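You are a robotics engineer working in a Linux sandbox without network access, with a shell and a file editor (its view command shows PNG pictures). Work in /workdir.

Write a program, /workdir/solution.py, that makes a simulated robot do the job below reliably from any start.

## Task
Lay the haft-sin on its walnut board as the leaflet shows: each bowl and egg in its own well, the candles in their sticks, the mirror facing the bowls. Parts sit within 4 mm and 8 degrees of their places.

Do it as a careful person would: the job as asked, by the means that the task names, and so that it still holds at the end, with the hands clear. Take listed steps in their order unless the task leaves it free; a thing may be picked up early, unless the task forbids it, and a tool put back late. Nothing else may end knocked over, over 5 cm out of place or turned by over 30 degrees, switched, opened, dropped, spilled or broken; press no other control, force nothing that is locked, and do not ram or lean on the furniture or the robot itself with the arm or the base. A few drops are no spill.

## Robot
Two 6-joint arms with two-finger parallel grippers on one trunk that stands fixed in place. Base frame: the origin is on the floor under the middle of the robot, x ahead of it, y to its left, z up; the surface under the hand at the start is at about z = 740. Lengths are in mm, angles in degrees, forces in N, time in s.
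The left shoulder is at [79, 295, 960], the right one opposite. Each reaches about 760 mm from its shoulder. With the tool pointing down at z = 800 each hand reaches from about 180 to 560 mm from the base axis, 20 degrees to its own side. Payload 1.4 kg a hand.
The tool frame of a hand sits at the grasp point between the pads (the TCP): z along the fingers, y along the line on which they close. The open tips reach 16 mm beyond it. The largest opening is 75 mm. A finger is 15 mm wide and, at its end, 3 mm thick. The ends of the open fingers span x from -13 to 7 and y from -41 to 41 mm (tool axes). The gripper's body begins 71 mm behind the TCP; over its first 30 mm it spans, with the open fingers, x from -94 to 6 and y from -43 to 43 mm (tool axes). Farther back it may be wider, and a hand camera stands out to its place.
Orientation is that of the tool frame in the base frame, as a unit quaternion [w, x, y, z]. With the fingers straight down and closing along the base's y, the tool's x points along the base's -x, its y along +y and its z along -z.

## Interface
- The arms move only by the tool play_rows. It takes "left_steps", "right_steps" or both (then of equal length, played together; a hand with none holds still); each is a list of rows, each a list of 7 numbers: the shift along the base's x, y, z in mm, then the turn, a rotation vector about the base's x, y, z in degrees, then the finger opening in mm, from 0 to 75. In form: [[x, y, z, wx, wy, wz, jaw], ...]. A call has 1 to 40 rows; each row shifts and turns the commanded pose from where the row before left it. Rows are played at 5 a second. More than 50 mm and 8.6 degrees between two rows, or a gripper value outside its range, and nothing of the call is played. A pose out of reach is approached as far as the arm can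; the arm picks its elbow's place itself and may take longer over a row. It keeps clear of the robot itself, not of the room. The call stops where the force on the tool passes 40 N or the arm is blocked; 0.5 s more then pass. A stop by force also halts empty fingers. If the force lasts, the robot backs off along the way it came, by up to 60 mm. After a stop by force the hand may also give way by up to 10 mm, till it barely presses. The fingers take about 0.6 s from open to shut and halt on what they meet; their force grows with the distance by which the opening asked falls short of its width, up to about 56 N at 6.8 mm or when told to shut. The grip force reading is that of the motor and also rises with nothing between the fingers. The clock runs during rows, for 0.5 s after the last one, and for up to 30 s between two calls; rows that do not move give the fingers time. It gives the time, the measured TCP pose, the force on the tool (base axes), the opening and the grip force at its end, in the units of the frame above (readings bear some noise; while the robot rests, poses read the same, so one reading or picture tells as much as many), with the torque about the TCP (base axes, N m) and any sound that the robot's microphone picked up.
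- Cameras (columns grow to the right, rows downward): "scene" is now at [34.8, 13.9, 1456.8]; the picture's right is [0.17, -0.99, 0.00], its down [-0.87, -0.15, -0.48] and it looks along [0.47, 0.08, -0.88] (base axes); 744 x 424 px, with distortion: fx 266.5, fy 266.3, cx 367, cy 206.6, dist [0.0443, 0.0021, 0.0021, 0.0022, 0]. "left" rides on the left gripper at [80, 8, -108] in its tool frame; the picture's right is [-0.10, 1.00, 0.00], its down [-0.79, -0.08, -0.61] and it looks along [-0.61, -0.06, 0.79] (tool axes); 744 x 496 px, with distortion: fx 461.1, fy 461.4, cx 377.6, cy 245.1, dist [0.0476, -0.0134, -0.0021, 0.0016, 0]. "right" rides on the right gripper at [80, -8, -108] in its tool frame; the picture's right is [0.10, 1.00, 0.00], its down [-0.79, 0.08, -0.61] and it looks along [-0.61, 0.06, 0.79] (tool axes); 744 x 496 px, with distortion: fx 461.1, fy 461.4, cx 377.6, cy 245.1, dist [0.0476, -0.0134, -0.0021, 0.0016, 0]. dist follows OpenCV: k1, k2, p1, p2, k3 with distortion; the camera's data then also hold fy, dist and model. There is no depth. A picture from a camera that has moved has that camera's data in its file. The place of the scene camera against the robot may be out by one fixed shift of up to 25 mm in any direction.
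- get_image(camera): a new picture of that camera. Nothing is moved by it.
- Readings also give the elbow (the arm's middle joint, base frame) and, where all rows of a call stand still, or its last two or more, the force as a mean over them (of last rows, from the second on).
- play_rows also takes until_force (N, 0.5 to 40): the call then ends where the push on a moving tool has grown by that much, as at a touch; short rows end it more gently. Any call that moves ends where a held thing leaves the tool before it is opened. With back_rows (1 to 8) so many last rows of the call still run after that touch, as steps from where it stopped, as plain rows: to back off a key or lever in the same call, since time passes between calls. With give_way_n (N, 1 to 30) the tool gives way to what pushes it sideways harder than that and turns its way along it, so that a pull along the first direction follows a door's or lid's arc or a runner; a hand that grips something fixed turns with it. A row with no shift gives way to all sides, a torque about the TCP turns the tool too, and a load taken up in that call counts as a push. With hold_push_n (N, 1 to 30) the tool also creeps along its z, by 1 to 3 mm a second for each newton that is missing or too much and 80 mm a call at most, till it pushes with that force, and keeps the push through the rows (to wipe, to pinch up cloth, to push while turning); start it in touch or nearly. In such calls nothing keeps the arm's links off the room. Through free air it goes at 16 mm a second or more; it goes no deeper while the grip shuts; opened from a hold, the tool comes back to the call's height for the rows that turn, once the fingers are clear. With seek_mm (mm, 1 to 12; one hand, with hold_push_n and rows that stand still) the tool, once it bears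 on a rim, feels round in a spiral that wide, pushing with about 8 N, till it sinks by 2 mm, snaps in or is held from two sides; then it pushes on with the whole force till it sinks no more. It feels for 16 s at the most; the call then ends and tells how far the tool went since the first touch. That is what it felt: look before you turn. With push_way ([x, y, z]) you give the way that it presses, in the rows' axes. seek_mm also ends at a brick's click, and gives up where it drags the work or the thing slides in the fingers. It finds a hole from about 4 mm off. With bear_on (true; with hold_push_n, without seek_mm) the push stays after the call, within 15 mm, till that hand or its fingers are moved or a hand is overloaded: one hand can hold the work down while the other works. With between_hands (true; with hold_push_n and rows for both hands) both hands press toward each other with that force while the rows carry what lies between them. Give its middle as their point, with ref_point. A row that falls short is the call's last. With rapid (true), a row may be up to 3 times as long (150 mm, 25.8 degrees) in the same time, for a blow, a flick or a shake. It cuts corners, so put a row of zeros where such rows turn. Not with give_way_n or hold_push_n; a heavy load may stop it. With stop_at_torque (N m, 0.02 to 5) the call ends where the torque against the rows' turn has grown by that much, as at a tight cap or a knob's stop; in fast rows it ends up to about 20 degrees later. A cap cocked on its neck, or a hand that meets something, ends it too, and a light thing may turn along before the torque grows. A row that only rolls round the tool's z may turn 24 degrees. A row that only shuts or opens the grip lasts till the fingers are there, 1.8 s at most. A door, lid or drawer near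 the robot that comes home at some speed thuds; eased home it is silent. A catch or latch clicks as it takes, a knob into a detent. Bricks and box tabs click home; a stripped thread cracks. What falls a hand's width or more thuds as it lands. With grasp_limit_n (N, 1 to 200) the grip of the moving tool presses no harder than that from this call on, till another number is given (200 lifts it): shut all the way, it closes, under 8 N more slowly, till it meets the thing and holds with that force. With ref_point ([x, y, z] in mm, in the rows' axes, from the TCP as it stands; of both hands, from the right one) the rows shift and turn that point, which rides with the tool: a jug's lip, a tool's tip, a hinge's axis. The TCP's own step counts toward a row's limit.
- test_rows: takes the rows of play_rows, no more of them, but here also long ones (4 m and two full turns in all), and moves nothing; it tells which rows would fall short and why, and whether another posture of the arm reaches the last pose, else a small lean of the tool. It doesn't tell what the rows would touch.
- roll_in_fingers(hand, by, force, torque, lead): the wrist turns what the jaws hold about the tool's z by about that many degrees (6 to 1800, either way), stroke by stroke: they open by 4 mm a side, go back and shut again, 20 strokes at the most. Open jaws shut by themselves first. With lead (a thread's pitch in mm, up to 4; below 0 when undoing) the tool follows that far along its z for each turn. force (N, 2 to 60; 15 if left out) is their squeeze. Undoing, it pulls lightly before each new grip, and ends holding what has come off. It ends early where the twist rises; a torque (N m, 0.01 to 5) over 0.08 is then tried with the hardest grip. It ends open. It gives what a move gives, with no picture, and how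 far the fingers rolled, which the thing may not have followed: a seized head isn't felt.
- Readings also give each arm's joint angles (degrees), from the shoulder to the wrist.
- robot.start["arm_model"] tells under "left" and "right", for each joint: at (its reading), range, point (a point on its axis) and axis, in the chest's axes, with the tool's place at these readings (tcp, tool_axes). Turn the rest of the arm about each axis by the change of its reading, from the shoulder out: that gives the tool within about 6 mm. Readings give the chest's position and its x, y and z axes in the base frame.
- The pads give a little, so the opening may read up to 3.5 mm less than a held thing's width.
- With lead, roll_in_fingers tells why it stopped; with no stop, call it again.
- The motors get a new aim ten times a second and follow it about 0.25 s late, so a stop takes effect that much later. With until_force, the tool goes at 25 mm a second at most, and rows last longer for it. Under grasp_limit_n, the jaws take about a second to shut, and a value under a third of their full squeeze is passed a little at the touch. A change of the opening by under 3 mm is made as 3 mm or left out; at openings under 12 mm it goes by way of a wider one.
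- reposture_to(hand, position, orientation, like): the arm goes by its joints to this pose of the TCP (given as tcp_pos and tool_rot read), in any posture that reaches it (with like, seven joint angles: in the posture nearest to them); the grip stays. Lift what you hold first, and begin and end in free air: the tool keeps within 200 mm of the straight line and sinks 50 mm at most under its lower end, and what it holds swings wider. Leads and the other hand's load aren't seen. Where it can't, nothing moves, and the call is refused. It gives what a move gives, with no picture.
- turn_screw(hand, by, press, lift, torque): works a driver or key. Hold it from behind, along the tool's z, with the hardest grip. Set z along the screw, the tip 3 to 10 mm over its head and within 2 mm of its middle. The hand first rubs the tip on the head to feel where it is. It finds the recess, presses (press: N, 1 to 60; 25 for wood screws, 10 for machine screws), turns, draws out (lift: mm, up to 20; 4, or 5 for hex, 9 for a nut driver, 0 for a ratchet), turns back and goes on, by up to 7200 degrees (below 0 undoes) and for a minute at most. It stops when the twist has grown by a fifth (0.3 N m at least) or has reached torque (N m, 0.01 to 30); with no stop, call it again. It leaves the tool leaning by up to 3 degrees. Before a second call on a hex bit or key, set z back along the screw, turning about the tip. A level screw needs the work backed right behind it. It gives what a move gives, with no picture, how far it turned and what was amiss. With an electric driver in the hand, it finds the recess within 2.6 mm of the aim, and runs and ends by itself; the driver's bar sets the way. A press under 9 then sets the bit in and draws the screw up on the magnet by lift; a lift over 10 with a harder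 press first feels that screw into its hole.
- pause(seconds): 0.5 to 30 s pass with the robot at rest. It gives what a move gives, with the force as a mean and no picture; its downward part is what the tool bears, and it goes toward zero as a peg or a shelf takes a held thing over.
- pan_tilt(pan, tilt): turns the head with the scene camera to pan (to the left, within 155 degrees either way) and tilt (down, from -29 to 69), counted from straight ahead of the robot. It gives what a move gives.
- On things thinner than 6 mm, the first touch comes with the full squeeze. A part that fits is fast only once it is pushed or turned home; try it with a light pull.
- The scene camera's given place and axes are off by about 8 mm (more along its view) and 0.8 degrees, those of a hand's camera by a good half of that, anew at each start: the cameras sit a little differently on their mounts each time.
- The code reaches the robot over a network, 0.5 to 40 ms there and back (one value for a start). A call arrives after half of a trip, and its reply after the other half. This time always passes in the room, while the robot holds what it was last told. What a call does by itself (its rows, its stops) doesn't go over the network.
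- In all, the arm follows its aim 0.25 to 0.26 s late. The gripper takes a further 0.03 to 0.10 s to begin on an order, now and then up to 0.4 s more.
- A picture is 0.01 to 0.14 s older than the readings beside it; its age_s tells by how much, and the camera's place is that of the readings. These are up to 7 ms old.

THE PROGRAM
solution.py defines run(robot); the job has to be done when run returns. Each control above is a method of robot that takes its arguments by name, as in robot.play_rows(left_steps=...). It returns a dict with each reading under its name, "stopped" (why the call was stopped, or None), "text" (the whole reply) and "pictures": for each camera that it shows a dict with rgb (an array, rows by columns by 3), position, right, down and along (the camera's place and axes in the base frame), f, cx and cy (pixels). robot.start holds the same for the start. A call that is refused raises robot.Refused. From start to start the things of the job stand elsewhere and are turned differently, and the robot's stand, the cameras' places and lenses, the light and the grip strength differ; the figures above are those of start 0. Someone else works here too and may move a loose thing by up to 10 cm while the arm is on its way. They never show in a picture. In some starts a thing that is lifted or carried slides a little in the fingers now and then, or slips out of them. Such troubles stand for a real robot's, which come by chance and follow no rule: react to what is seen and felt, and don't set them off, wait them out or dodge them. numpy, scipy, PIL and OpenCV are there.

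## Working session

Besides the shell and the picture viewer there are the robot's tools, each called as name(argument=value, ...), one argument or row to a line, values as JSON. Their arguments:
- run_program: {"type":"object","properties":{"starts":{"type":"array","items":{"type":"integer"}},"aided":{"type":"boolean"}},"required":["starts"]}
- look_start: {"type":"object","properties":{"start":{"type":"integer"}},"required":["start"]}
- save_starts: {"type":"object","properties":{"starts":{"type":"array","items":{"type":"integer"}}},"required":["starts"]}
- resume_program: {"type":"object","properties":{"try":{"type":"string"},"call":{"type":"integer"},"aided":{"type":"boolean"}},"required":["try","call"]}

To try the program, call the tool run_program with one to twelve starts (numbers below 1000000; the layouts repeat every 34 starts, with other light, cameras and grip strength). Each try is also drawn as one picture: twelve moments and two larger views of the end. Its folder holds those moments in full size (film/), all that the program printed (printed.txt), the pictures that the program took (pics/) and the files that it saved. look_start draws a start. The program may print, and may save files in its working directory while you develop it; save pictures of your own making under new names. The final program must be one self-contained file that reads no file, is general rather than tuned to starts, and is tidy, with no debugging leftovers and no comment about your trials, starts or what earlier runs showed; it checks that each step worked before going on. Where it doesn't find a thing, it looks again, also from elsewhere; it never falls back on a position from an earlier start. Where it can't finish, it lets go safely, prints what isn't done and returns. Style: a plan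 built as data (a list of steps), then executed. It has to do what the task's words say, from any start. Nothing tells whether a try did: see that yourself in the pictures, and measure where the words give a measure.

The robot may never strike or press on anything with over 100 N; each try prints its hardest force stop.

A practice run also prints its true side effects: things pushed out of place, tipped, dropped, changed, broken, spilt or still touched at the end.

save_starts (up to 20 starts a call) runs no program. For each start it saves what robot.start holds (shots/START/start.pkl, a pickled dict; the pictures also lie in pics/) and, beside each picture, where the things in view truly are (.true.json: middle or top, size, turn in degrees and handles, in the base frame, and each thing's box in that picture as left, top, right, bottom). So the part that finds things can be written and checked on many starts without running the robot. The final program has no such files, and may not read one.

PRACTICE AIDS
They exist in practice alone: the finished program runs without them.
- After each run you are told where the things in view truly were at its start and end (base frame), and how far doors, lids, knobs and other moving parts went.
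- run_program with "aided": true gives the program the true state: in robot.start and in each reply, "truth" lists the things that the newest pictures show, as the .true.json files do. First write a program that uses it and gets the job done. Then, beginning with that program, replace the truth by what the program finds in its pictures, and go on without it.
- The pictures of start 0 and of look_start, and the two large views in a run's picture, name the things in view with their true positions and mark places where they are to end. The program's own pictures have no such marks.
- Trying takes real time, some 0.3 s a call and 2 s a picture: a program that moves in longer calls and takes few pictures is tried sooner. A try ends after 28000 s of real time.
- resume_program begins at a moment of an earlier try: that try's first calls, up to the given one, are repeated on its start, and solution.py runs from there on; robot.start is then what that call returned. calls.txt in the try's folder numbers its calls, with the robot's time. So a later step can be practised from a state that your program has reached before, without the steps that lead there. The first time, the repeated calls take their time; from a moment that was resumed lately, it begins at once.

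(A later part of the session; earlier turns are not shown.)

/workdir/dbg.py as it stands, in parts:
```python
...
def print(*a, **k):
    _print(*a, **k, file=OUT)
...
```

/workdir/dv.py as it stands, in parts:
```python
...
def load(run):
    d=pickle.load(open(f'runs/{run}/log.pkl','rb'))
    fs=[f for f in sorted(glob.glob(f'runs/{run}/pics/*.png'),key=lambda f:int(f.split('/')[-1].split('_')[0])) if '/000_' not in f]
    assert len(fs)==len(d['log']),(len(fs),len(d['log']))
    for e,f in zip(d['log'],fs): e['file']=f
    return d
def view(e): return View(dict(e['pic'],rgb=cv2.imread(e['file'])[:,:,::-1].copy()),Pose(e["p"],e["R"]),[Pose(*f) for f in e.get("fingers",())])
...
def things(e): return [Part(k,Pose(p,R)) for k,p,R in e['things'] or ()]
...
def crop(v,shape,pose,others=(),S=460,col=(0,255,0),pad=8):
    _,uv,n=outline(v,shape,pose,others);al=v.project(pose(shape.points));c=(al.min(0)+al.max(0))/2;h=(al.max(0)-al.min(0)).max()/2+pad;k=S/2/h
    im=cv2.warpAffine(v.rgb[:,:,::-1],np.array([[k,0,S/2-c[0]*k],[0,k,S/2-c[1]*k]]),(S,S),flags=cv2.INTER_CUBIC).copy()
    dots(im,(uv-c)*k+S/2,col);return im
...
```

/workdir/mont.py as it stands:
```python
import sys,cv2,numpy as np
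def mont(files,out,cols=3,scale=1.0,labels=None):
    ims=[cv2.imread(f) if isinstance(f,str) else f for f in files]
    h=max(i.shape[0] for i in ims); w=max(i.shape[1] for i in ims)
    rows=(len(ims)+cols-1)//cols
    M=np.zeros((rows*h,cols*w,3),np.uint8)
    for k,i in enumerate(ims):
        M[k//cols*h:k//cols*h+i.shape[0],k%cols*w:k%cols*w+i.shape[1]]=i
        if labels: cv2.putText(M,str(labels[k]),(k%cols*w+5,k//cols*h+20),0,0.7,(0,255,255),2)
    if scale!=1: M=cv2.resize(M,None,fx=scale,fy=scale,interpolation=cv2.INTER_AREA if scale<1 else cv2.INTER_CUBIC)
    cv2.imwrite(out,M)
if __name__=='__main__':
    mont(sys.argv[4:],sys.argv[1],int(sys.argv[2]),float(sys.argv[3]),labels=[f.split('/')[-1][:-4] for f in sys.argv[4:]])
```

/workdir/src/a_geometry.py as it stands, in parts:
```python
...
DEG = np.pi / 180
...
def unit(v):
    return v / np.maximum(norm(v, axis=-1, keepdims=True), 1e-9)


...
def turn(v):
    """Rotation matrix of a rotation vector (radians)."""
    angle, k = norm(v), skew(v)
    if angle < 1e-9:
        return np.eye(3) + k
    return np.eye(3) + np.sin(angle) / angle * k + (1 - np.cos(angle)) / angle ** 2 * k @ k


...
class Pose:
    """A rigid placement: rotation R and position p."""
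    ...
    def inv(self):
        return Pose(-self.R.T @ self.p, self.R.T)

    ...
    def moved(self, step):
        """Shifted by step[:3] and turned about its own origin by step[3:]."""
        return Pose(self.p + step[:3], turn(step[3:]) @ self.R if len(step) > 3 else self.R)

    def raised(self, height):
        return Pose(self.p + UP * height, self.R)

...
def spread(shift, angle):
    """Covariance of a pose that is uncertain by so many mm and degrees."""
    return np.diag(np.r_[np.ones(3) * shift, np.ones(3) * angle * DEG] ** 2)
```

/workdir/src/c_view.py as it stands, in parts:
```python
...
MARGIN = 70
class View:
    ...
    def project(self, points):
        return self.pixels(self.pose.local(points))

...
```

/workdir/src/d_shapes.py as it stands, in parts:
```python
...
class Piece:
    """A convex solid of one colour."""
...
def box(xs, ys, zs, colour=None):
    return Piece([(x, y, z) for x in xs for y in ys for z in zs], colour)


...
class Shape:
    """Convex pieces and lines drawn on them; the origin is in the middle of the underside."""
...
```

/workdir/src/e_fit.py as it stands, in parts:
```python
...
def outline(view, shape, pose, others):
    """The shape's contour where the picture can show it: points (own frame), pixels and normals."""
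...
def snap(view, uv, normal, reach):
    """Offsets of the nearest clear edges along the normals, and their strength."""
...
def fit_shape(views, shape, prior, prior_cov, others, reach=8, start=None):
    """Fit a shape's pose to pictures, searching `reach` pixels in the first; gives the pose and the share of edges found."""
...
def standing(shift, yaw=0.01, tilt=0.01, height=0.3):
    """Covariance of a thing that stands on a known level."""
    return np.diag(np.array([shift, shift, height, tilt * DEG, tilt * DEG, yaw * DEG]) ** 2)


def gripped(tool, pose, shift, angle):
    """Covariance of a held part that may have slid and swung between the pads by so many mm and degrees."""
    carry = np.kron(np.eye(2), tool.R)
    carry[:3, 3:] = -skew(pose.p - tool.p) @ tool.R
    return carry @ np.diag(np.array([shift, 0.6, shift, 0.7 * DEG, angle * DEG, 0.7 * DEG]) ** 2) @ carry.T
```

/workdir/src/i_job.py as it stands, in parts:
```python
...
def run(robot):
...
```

View /workdir/v/m.png

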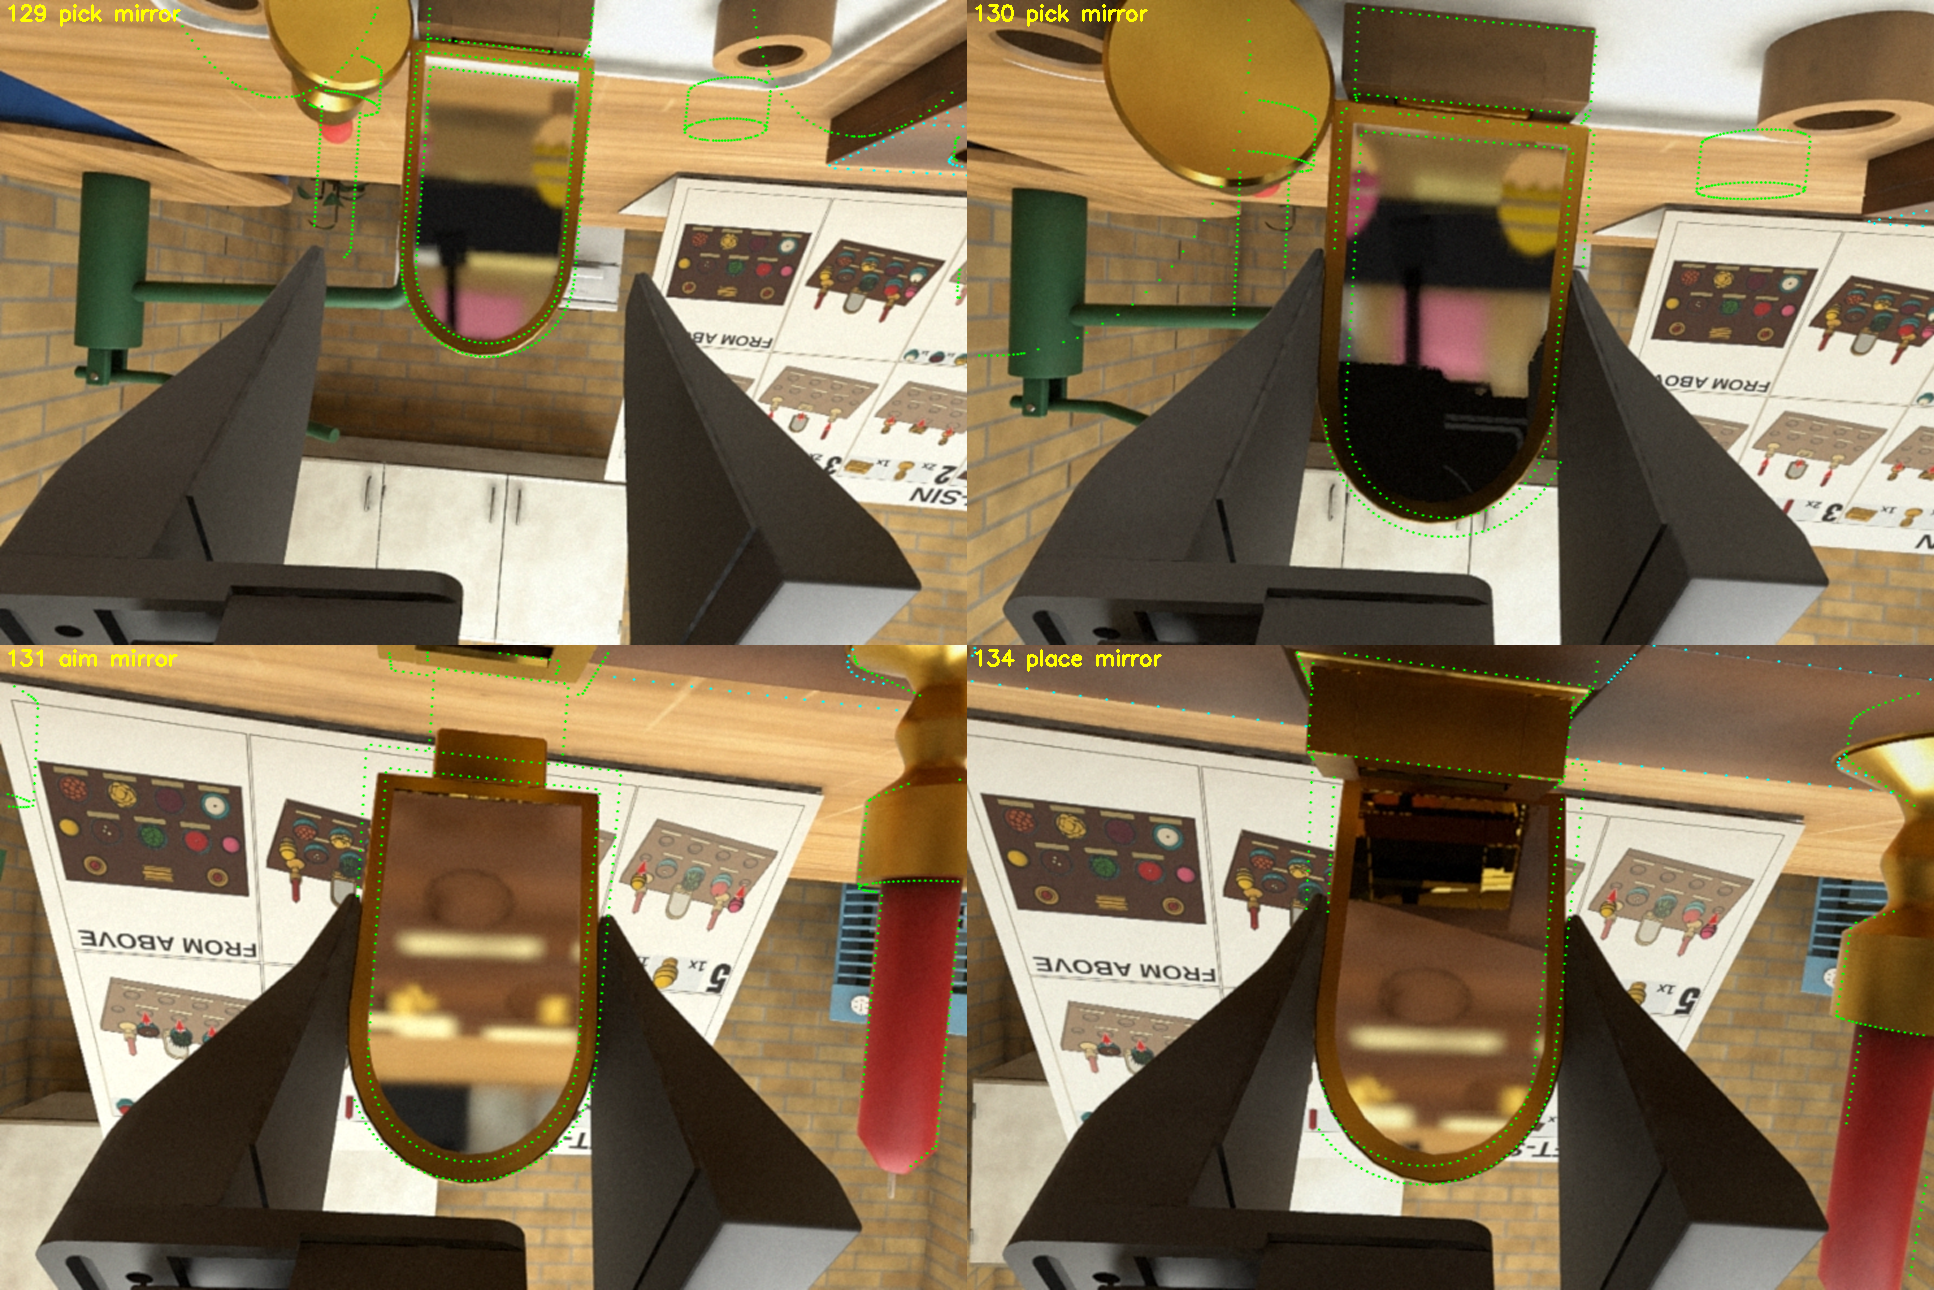

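```bash
cd /workdir && export OMP_NUM_THREADS=1 && cat > t.py <<'E'
from dv import *
ims=[];lab=[]
for run,idx in(('016_start5',[129,131]),('016_start33',[58,60,65]),('016_start0',[86,88,105])):
    L=load(run)['log']
    for i in idx:
        e=L[i];v=view(e);T=things(e);m=[t for t in T if t.kind=='mirror'][0];o=[t for t in T if t is not m]
        best=(None,0)
        if e['load'] is not None:
            tool=Pose(*e['tool'])
            for a in range(-20,21,5):
                st=tool@Pose((0,0,0),turn(np.array([0,a*DEG,0])))@tool.inv()@m.pose
                r=fit_shape([v],m.shape,st,gripped(tool,st,3,4),o,14);print(run,i,a,round(r[1],2),end='; ')
                best=max(best,r,key=lambda r:r[1])
            print()
        else: best=fit_shape([v],m.shape,m.pose,standing(4,4,3,1),o,14)
        print(run,i,(best[0]-m.pose)*[1,1,1,57,57,57],best[1])
        ims.append(crop(v,m.shape,best[0],o,S=620));lab.append(f'{run[4:]} {i} {best[1]:.2f}')
mont(ims,'v/m.png',4,1,lab)
E
python3 t.py
```

```text
016_start5 129 [-10.    -0.14  -0.91   0.81   6.91   0.8 ] 0.7027027027027027
016_start5 131 -20 0.5; 016_start5 131 -15 0.5; 016_start5 131 -10 0.46; 016_start5 131 -5 0.35; 016_start5 131 0 0.35; 016_start5 131 5 0.35; 016_start5 131 10 0.28; 016_start5 131 15 0.28; 016_start5 131 20 0.28; 
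016_start5 131 [ 16.83  -1.2    4.21   0.16 -16.18   0.06] 0.5034013605442177
016_start33 58 [-0.16  1.04 -2.12 -0.08  0.39  0.46] 0.6730158730158731
016_start33 60 -20 0.26; 016_start33 60 -15 0.28; 016_start33 60 -10 0.39; 016_start33 60 -5 0.54; 016_start33 60 0 0.57; 016_start33 60 5 0.49; 016_start33 60 10 0.48; 016_start33 60 15 0.35; 016_start33 60 20 0.26; 
016_start33 60 [-0.55  2.45 -0.9   0.52 -0.34  0.94] 0.574468085106383
016_start33 65 [-0.5   0.86  0.49 -0.05 -0.53  0.33] 0.6549707602339181
016_start0 86 [ 2.66 -1.62 -0.88 -2.03 -3.98  0.03] 0.6733333333333333
016_start0 88 -20 0.37; 016_start0 88 -15 0.52; 016_start0 88 -10 0.55; 016_start0 88 -5 0.58; 016_start0 88 0 0.46; 016_start0 88 5 0.4; 016_start0 88 10 0.38; 016_start0 88 15 0.28; 016_start0 88 20 0.3; 
016_start0 88 [ 4.66  3.85  1.34  1.18 -3.14  0.47] 0.5756457564575646
016_start0 105 [ 0.83  0.57 -0.12  0.   -1.52  0.65] 0.6850152905198776
```

View /workdir/v/m.png

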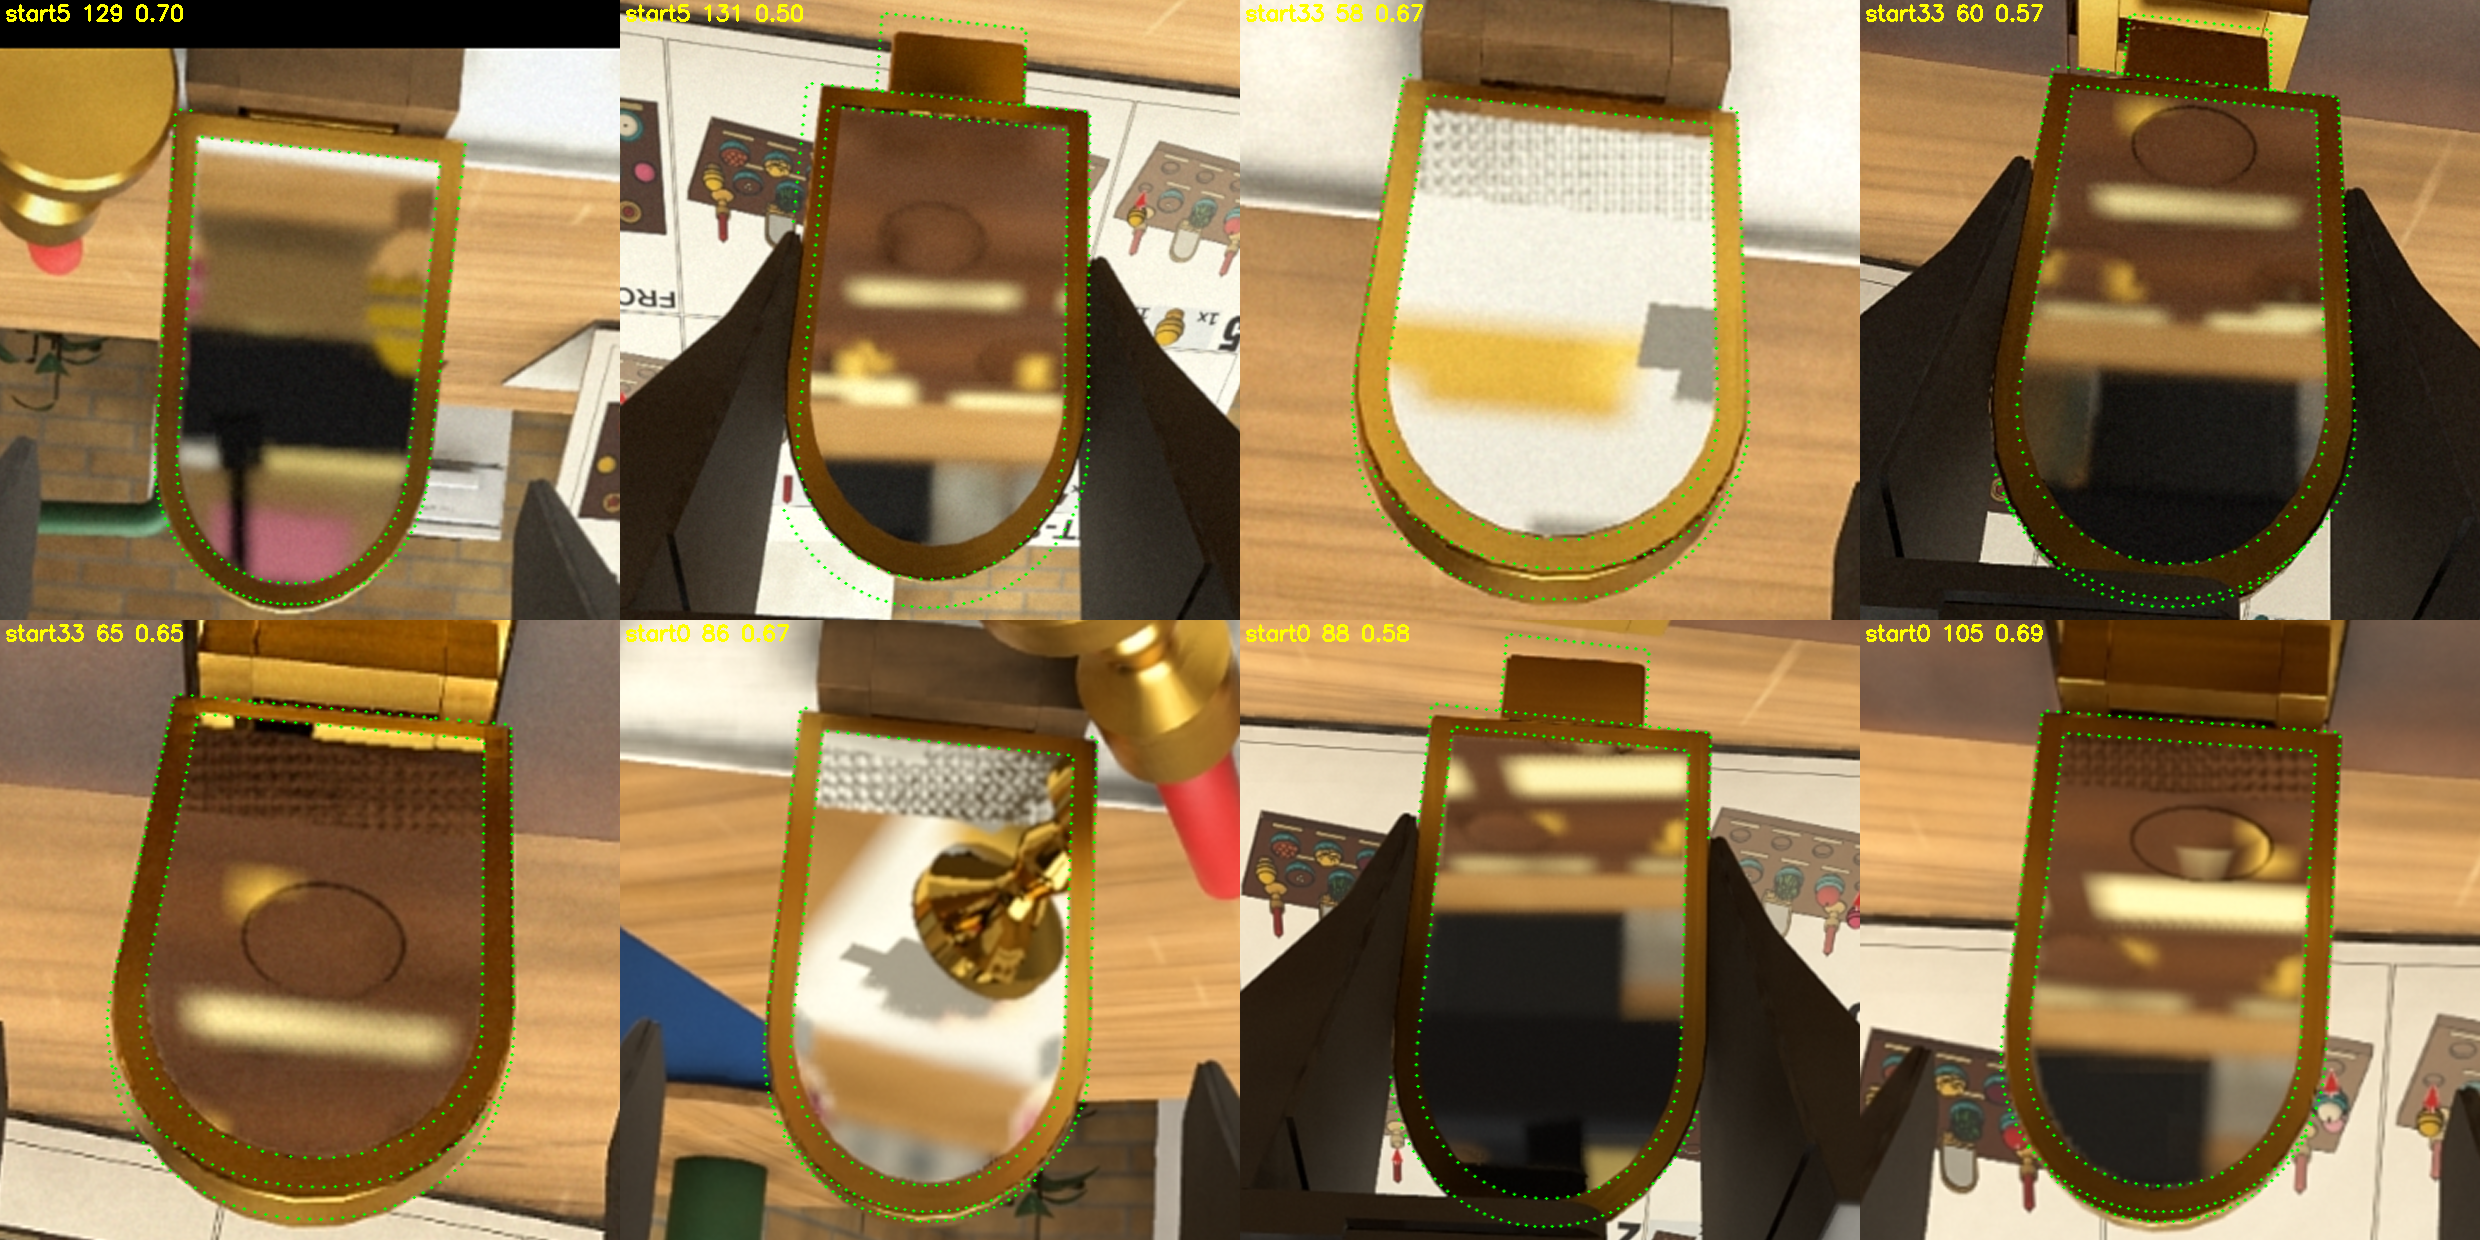

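```bash
cd /workdir && export OMP_NUM_THREADS=1 && cat > t.py <<'E'
from dv import *
P=dict(R=29,zc=80,zb=16,t=4,Ri=23.5,top=109,zi=21,xi=-4,zci=80,tw=15,tt=3)
def arch2(x,r,bottom,zc,top):
    a=np.linspace(0,np.pi,21);o=np.r_[[[r,bottom]],np.c_[r*np.cos(a),zc+(top-zc)*np.sin(a)],[[-r,bottom]]];return np.c_[np.full(len(o),x),o]
def mk(p):
    return Shape([box((-p['tt'],p['tt']),(-p['tw'],p['tw']),(0,p['zb'])),Piece(np.r_[arch2(-p['t'],p['R'],p['zb'],p['zc'],114),arch2(p['t'],p['R'],p['zb'],p['zc'],114)])],[(arch2(p['xi'],p['Ri'],p['zi'],p['zci'],p['top']),(-1,0,0))])
D=[];S=mk(P)
for run,idx in(('016_start5',[129,130,131,132]),('016_start33',[58,59,60,62,65]),('016_start0',[86,87,88,90,105])):
    L=load(run)['log']
    for i in idx:
        e=L[i];v=view(e);T=things(e);m=[t for t in T if t.kind=='mirror'][0];o=[t for t in T if t is not m]
        best=(None,0)
        if e['load'] is not None:
            tool=Pose(*e['tool'])
            for a in range(-20,21,5):
              for dz in (-4,0,4):
                st=(tool@Pose((0,0,0),turn(np.array([0,a*DEG,0])))@tool.inv()@m.pose).raised(dz)
                best=max(best,fit_shape([v],S,st,spread(5,4),o,14),key=lambda r:r[1])
        else: best=fit_shape([v],S,m.pose,standing(4,4,3,1),o,14)
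        D.append([v,o,best[0],f'{run[4:]} {i}',m.pose])
def score(S,upd=False):
    tot=[]
    for d in D:
        v,o,pose=d[:3]
        pose,_=fit_shape([v],S,pose,spread(3,3),o,0)
        pts,uv,n=outline(v,S,pose,o);sh,st=snap(v,uv,n,2);tot.append(np.mean((st>4)*np.exp(-sh**2/2/0.8**2)))
        if upd: d[2]=pose
    return np.mean(tot)
for rnd,step in enumerate((1,.6,.4,.25)):
    b=score(mk(P),True);b=score(mk(P))
    for k in P:
        for sg in(1,-1):
            ok=False
            while True:
                Q=dict(P);Q[k]+=sg*step*(3 if 'zc' in k else 1 if k in('zb','zi','top','xi') else .5);s=score(mk(Q))
                if s>b+1e-4: b,P,ok=s,Q,True
                else: break
            if ok: break
    print(round(b,3),{k:round(x,2) for k,x in P.items()},flush=True)
S=mk(P);score(S,True)
for d in D: print(d[3],(d[2]-d[4])*[1,1,1,57,57,57],d[2].p)
mont([crop(d[0],S,d[2],d[1],S=620) for d in [D[k] for k in(0,2,4,6,8,9,11,13)]],'v/m.png',4,1)
E
time python3 t.py
```

```text
0.66 {'R': 28.0, 'zc': 80, 'zb': 17, 't': 4.5, 'Ri': 23.5, 'top': 109, 'zi': 21, 'xi': -4, 'zci': 80, 'tw': 15.5, 'tt': 2.5}
0.7 {'R': 28.6, 'zc': 78.2, 'zb': 17, 't': 4.5, 'Ri': 23.5, 'top': 109, 'zi': 21, 'xi': -4, 'zci': 80, 'tw': 16.1, 'tt': 2.5}
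0.706 {'R': 28.4, 'zc': 78.2, 'zb': 17, 't': 4.5, 'Ri': 23.5, 'top': 109, 'zi': 21, 'xi': -4, 'zci': 80, 'tw': 16.1, 'tt': 2.3}
0.711 {'R': 28.53, 'zc': 78.2, 'zb': 17, 't': 4.5, 'Ri': 23.5, 'top': 109, 'zi': 21, 'xi': -4, 'zci': 80, 'tw': 16.1, 'tt': 2.3}
start5 129 [-11.82  -0.3   -0.46   0.36   6.14  -2.86] [ 484.55 -251.48  743.54]
start5 130 [-3.64 -0.86  0.05  2.05  5.69  2.07] [ 486.99 -252.72  742.95]
start5 131 [ 10.4   -3.25  -1.18  -1.08 -10.15  -6.26] [573.3   70.15 784.26]
start5 132 [ 3.6  -1.14 -4.22 -0.26 -8.1  -3.35] [575.96  65.82 776.44]
start33 58 [ 0.77  1.05 -0.53  0.05 -0.81  0.19] [ 513.68 -311.9   743.47]
start33 59 [ 0.73 -1.78  1.08  0.25  3.06  0.99] [ 512.69 -313.69  744.44]
start33 60 [-0.71  2.36  1.15  0.49  0.95  3.11] [495.14  -1.89 784.27]
start33 62 [0.47 0.39 2.57 0.16 0.71 1.44] [504.53  -3.58 787.37]
start33 65 [-1.06  0.96  1.49 -0.01  0.28 -1.94] [500.8   -3.85 762.49]
start0 86 [ 2.58 -1.43  0.2  -2.02 -4.89 -2.93] [ 463.58 -329.43  744.2 ]
start0 87 [ 6.47 -3.32  2.11 -1.38 -3.23  7.81] [ 464.33 -330.13  745.04]
start0 88 [ 7.79  4.08  3.18  1.15 -6.65  5.59] [523.81 112.07 793.57]
start0 90 [ 7.62  1.73  3.17  0.73 -5.78  6.65] [530.83 109.31 786.84]
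start0 105 [-2.59  0.83  1.18  0.16  1.68  0.74] [520.41 108.83 762.18]
real	0m43.138s
user	0m42.508s
sys	0m0.545s
```

View /workdir/v/m.png

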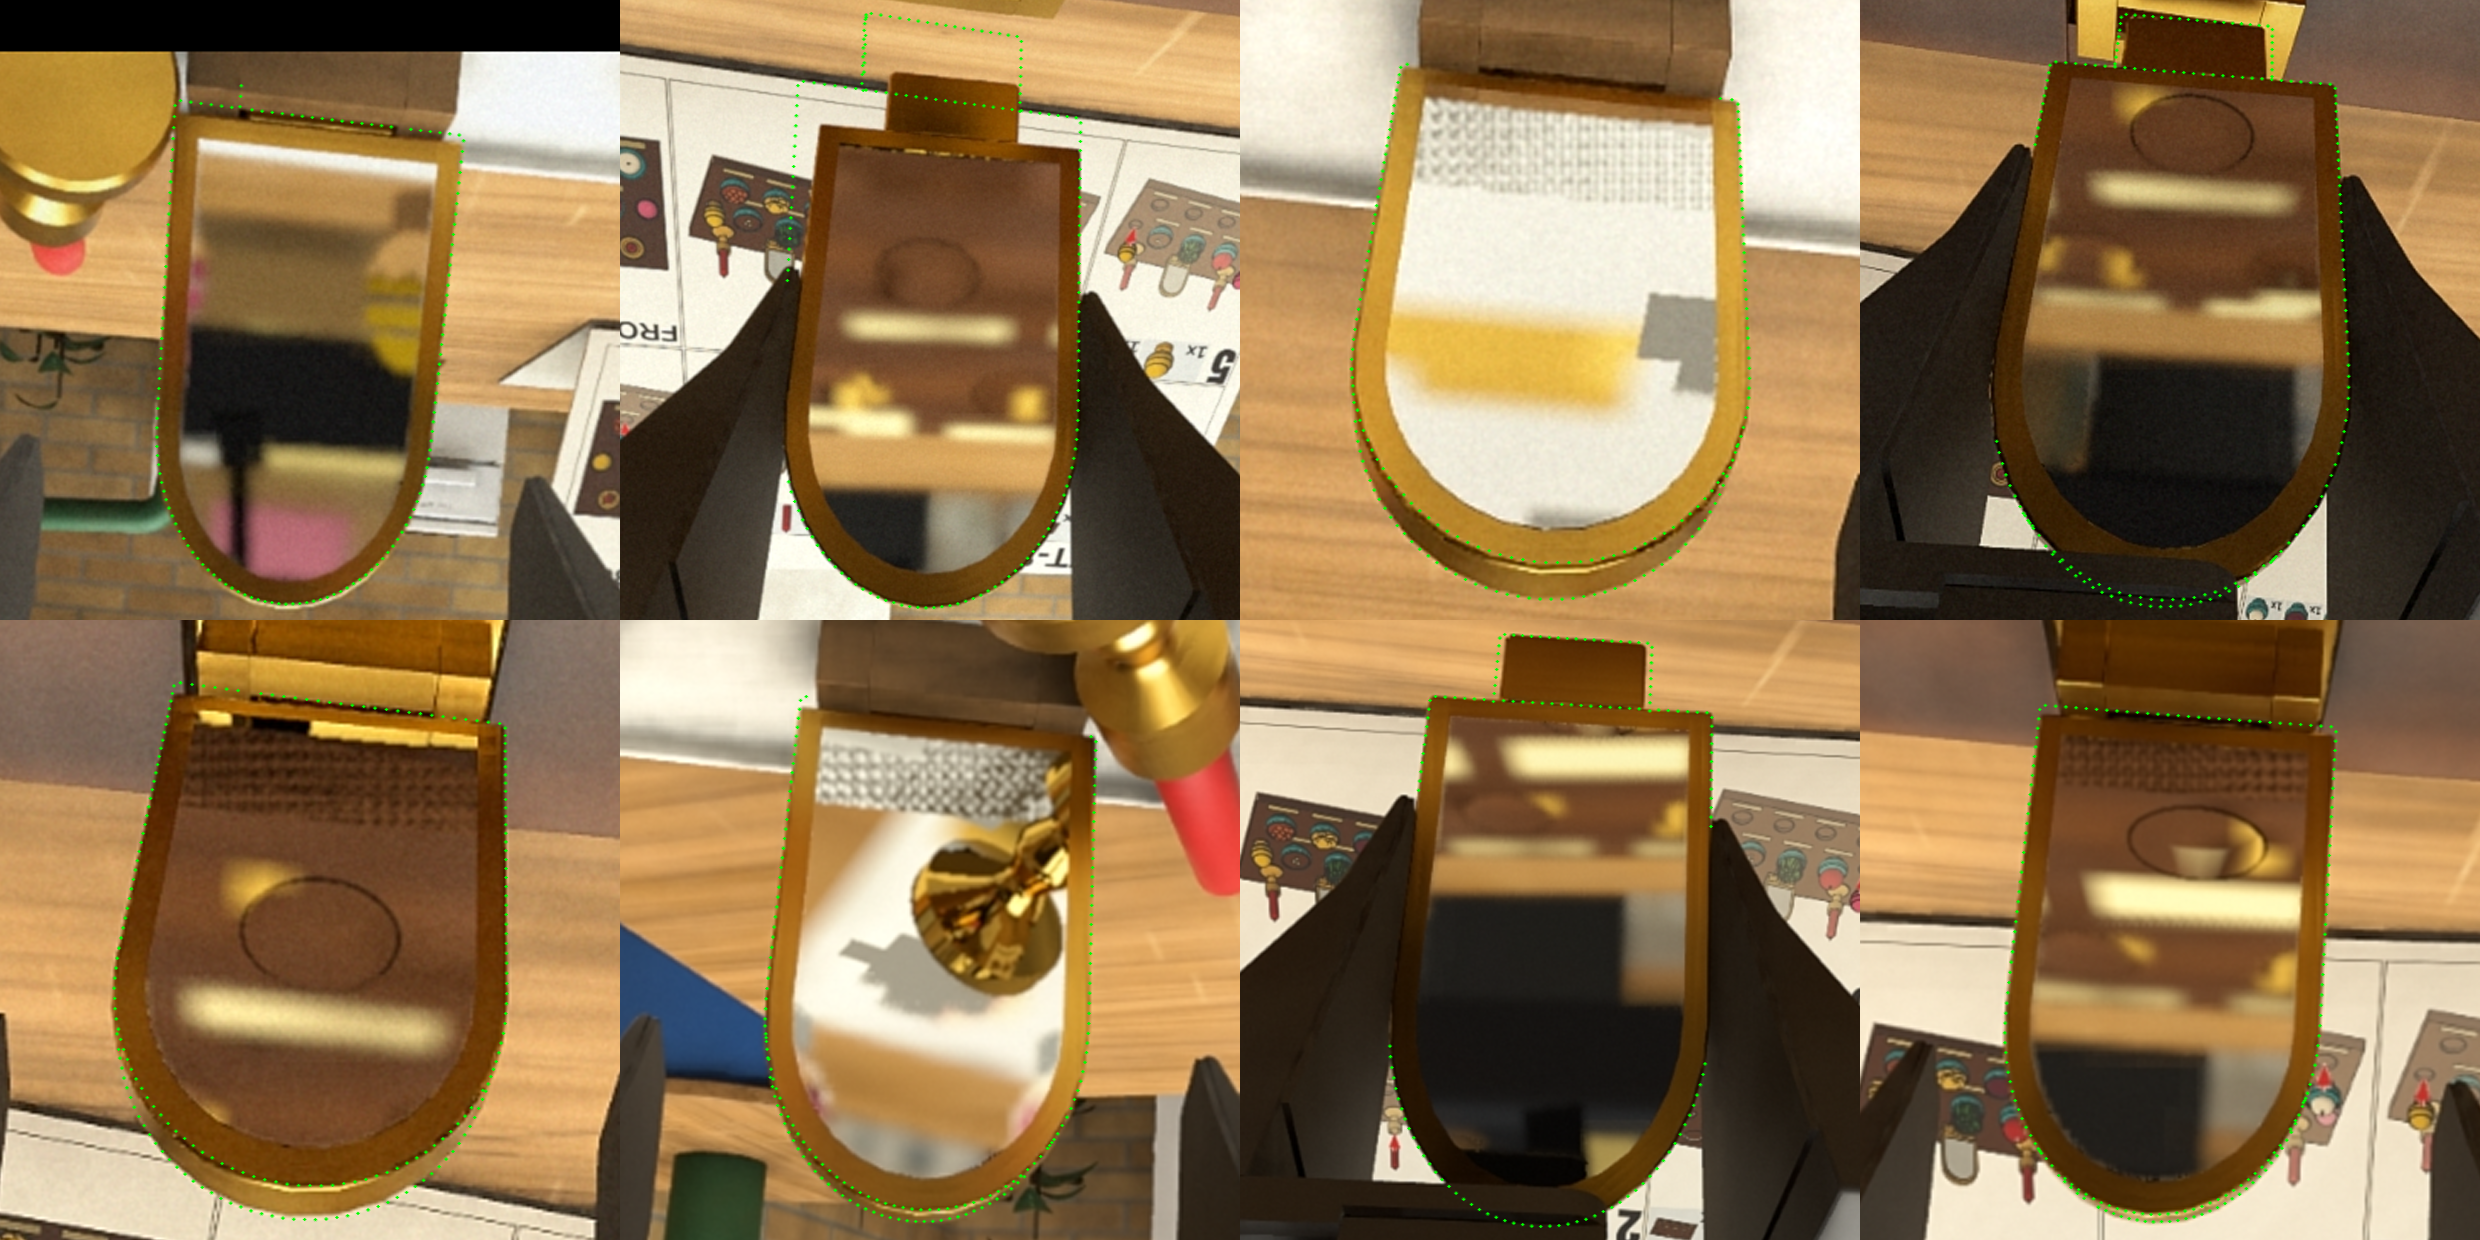

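```bash
cd /workdir && export OMP_NUM_THREADS=1 && cat > t.py <<'E'
from dv import *
P=dict(R=28.7,zc=79,zb=16.5,Ri=23.5,top=109,zi=21,zci=79,tw=15.5,tt=2.5)
def arch2(x,r,bottom,zc,top):
    a=np.linspace(0,np.pi,21);o=np.r_[[[r,bottom]],np.c_[r*np.cos(a),zc+(top-zc)*np.sin(a)],[[-r,bottom]]];return np.c_[np.full(len(o),x),o]
def mk(p):
    return Shape([box((-p['tt'],p['tt']),(-p['tw'],p['tw']),(0,p['zb'])),Piece(np.r_[arch2(-4,p['R'],p['zb'],p['zc'],114),arch2(4,p['R'],p['zb'],p['zc'],114)])],[(arch2(-4,p['Ri'],p['zi'],p['zci'],p['top']),(-1,0,0))])
def sweep(v,S,pose,tool,o):
    pts,uv,n=outline(v,S,pose,o);pts,n=pts[::2],n[::2];W=pose(pts)
    ways=np.round(np.arctan2(n[:,1],n[:,0])/np.pi*8).astype(int)%8
    maps=np.array([cv2.dilate(m,np.ones((3,3))) for m in v.edge_maps])
    y=tool.R[:,1];ray=unit(np.cross(np.cross(y,W.mean(0)-v.pose.p),y));ac=np.cross(y,ray)
    sh=(np.arange(-16,16.1,.8)[:,None,None]*ac+np.arange(-18,18.1,3)[:,None]*ray).reshape(-1,3);res=[]
    for a in np.arange(-30,31,2.5):
        T=Pose(tool.p,turn(y*a*DEG))@Pose(-tool.p)
        u=np.clip(np.round(v.project(T(W)+sh[:,None])).astype(int)+MARGIN,0,[v.width+139,v.height+139])
        s=maps[ways,u[...,1],u[...,0]].mean(1);res.append((s.max(),(T@pose).moved(sh[s.argmax()]),a,sh[s.argmax()]))
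    return sorted(res,key=lambda r:-r[0])
D=[];S=mk(P)
import time
for run,idx in(('016_start5',[129,130,131,132]),('016_start33',[58,59,60,62,65]),('016_start0',[86,87,88,90,105])):
    L=load(run)['log']
    for i in idx:
        e=L[i];v=view(e);T=things(e);m=[t for t in T if t.kind=='mirror'][0];o=[t for t in T if t is not m]
        best=(None,0)
        if e['load'] is not None:
            t0=time.time();R=sweep(v,S,m.pose,Pose(*e['tool']),o);print(run,i,[(round(r[0],2),r[2]) for r in R[:5]],time.time()-t0)
            for r in R[:3]: best=max(best,fit_shape([v],S,r[1],spread(3,3),o,4),key=lambda r:r[1])
        else: best=fit_shape([v],S,m.pose,standing(4,4,3,1),o,14)
        D.append([v,o,best[0],f'{run[4:]} {i}',m.pose])
def score(S,upd=False):
    tot=[]
    for d in D:
        v,o,pose=d[:3]
        pose,_=fit_shape([v],S,pose,spread(3,3),o,0)
        pts,uv,n=outline(v,S,pose,o);sh,st=snap(v,uv,n,2);tot.append(np.mean((st>4)*np.exp(-sh**2/2/0.8**2)))
        if upd: d[2]=pose
    return np.mean(tot)
for rnd,step in enumerate((1,1,.6,.4,.25,.25)):
    b=score(mk(P),True);b=score(mk(P))
    for k in P:
        for sg in(1,-1):
            ok=False
            while True:
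                Q=dict(P);Q[k]+=sg*step*(3 if 'zc' in k else 1 if k in('zb','zi','top','xi') else .5);s=score(mk(Q))
                if s>b+1e-4: b,P,ok=s,Q,True
                else: break
            if ok: break
    print(round(b,3),{k:round(x,2) for k,x in P.items()},flush=True)
S=mk(P);score(S,True)
for d in D: print(d[3],(d[2]-d[4])*[1,1,1,57,57,57],d[2].p,fit_shape([d[0]],S,d[2],spread(1,1),d[1],0)[1])
mont([crop(d[0],S,d[2],d[1],S=620) for d in [D[k] for k in(0,2,4,6,8,9,11,13)]],'v/m.png',4,1)
E
time python3 t.py
```

```text
016_start5 130 [(np.float32(0.45), np.float64(10.0)), (np.float32(0.45), np.float64(12.5)), (np.float32(0.44), np.float64(7.5)), (np.float32(0.4), np.float64(5.0)), (np.float32(0.4), np.float64(15.0))] 0.14289116859436035
016_start5 131 [(np.float32(0.65), np.float64(-22.5)), (np.float32(0.65), np.float64(-17.5)), (np.float32(0.64), np.float64(-20.0)), (np.float32(0.59), np.float64(-15.0)), (np.float32(0.59), np.float64(-25.0))] 0.16127514839172363
016_start5 132 [(np.float32(0.71), np.float64(-27.5)), (np.float32(0.7), np.float64(-25.0)), (np.float32(0.67), np.float64(-30.0)), (np.float32(0.66), np.float64(-22.5)), (np.float32(0.63), np.float64(-20.0))] 0.16599440574645996
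016_start33 59 [(np.float32(0.46), np.float64(-2.5)), (np.float32(0.44), np.float64(-5.0)), (np.float32(0.42), np.float64(-7.5)), (np.float32(0.42), np.float64(0.0)), (np.float32(0.4), np.float64(-10.0))] 0.16060256958007812
016_start33 60 [(np.float32(0.38), np.float64(0.0)), (np.float32(0.36), np.float64(2.5)), (np.float32(0.36), np.float64(5.0)), (np.float32(0.35), np.float64(7.5)), (np.float32(0.35), np.float64(-2.5))] 0.1696336269378662
016_start33 62 [(np.float32(0.6), np.float64(0.0)), (np.float32(0.6), np.float64(-2.5)), (np.float32(0.56), np.float64(-5.0)), (np.float32(0.54), np.float64(2.5)), (np.float32(0.49), np.float64(5.0))] 0.17111659049987793
016_start0 87 [(np.float32(0.61), np.float64(-10.0)), (np.float32(0.61), np.float64(-5.0)), (np.float32(0.6), np.float64(-7.5)), (np.float32(0.59), np.float64(-12.5)), (np.float32(0.58), np.float64(-2.5))] 0.14228129386901855
016_start0 88 [(np.float32(0.41), np.float64(-5.0)), (np.float32(0.39), np.float64(-7.5)), (np.float32(0.39), np.float64(0.0)), (np.float32(0.39), np.float64(-2.5)), (np.float32(0.38), np.float64(-10.0))] 0.17087578773498535
016_start0 90 [(np.float32(0.55), np.float64(-10.0)), (np.float32(0.53), np.float64(-7.5)), (np.float32(0.52), np.float64(-5.0)), (np.float32(0.5), np.float64(-12.5)), (np.float32(0.5), np.float64(-2.5))] 0.15654349327087402
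0.657 {'R': 28.2, 'zc': 79, 'zb': 17.5, 'Ri': 24.0, 'top': 108, 'zi': 21, 'zci': 79, 'tw': 15.0, 'tt': 1.0}
0.674 {'R': 28.7, 'zc': 79, 'zb': 17.5, 'Ri': 24.0, 'top': 108, 'zi': 21, 'zci': 79, 'tw': 15.0, 'tt': 1.0}
0.687 {'R': 28.4, 'zc': 79, 'zb': 16.9, 'Ri': 24.0, 'top': 108, 'zi': 21, 'zci': 79, 'tw': 15.0, 'tt': 1.9}
0.693 {'R': 28.6, 'zc': 79, 'zb': 16.9, 'Ri': 24.0, 'top': 108, 'zi': 21, 'zci': 79, 'tw': 14.8, 'tt': 1.7}
0.7 {'R': 28.6, 'zc': 79, 'zb': 17.15, 'Ri': 24.12, 'top': 108, 'zi': 21, 'zci': 78.25, 'tw': 14.93, 'tt': 1.45}
0.703 {'R': 28.6, 'zc': 79, 'zb': 17.15, 'Ri': 24.12, 'top': 108, 'zi': 21, 'zci': 78.25, 'tw': 14.93, 'tt': 1.45}
start5 129 [-11.77  -0.09   1.03   0.83   8.85   0.01] [ 484.59 -251.26  745.03] 0.9128919860627178
start5 130 [-17.16   2.01  -0.72   2.48   7.68   9.39] [ 473.47 -249.85  742.18] 0.519163763066202
start5 131 [ 26.35   1.18   3.13   0.92 -19.28   1.69] [589.26  74.58 788.57] 0.962457337883959
start5 132 [ 31.4    2.16   3.99   1.01 -23.58   3.72] [603.76  69.12 784.64] 0.9453924914675768
start33 58 [ 0.49  1.11 -1.1   0.02 -0.18  0.4 ] [ 513.4  -311.84  742.9 ] 0.9430379746835443
start33 59 [ 0.24 -1.02  5.84 -0.5  -5.26  0.38] [ 512.2  -312.93  749.2 ] 0.47278911564625853
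start33 60 [ 6.57  0.04 -7.15 -0.12  2.74  2.14] [502.42  -4.21 775.97] 0.461038961038961
start33 62 [0.12 0.34 2.3  0.01 0.38 1.2 ] [504.18  -3.64 787.1 ] 0.8411214953271028
start33 65 [-0.37  0.85  1.43 -0.06 -0.21  0.11] [501.5   -3.97 762.43] 0.9327485380116959
start0 86 [-1.07  0.46 -1.1  -0.2  -0.87 -0.66] [ 459.93 -327.54  742.9 ] 0.8067796610169492
start0 87 [ 7.64 -3.81  2.18 -1.73 -4.02  3.9 ] [ 465.5  -330.62  745.1 ] 0.8117154811715481
start0 88 [-8.61  1.08  5.18  1.56 -0.92  5.31] [507.41 109.07 795.57] 0.47297297297297297
start0 90 [ 6.5   1.56  3.12  0.66 -4.32  7.05] [529.72 109.14 786.79] 0.9114391143911439
start0 105 [ 0.    0.63  1.28  0.1  -0.06  0.93] [523.   108.63 762.28] 0.9451219512195121
real	0m57.752s
user	0m56.842s
sys	0m0.384s
```

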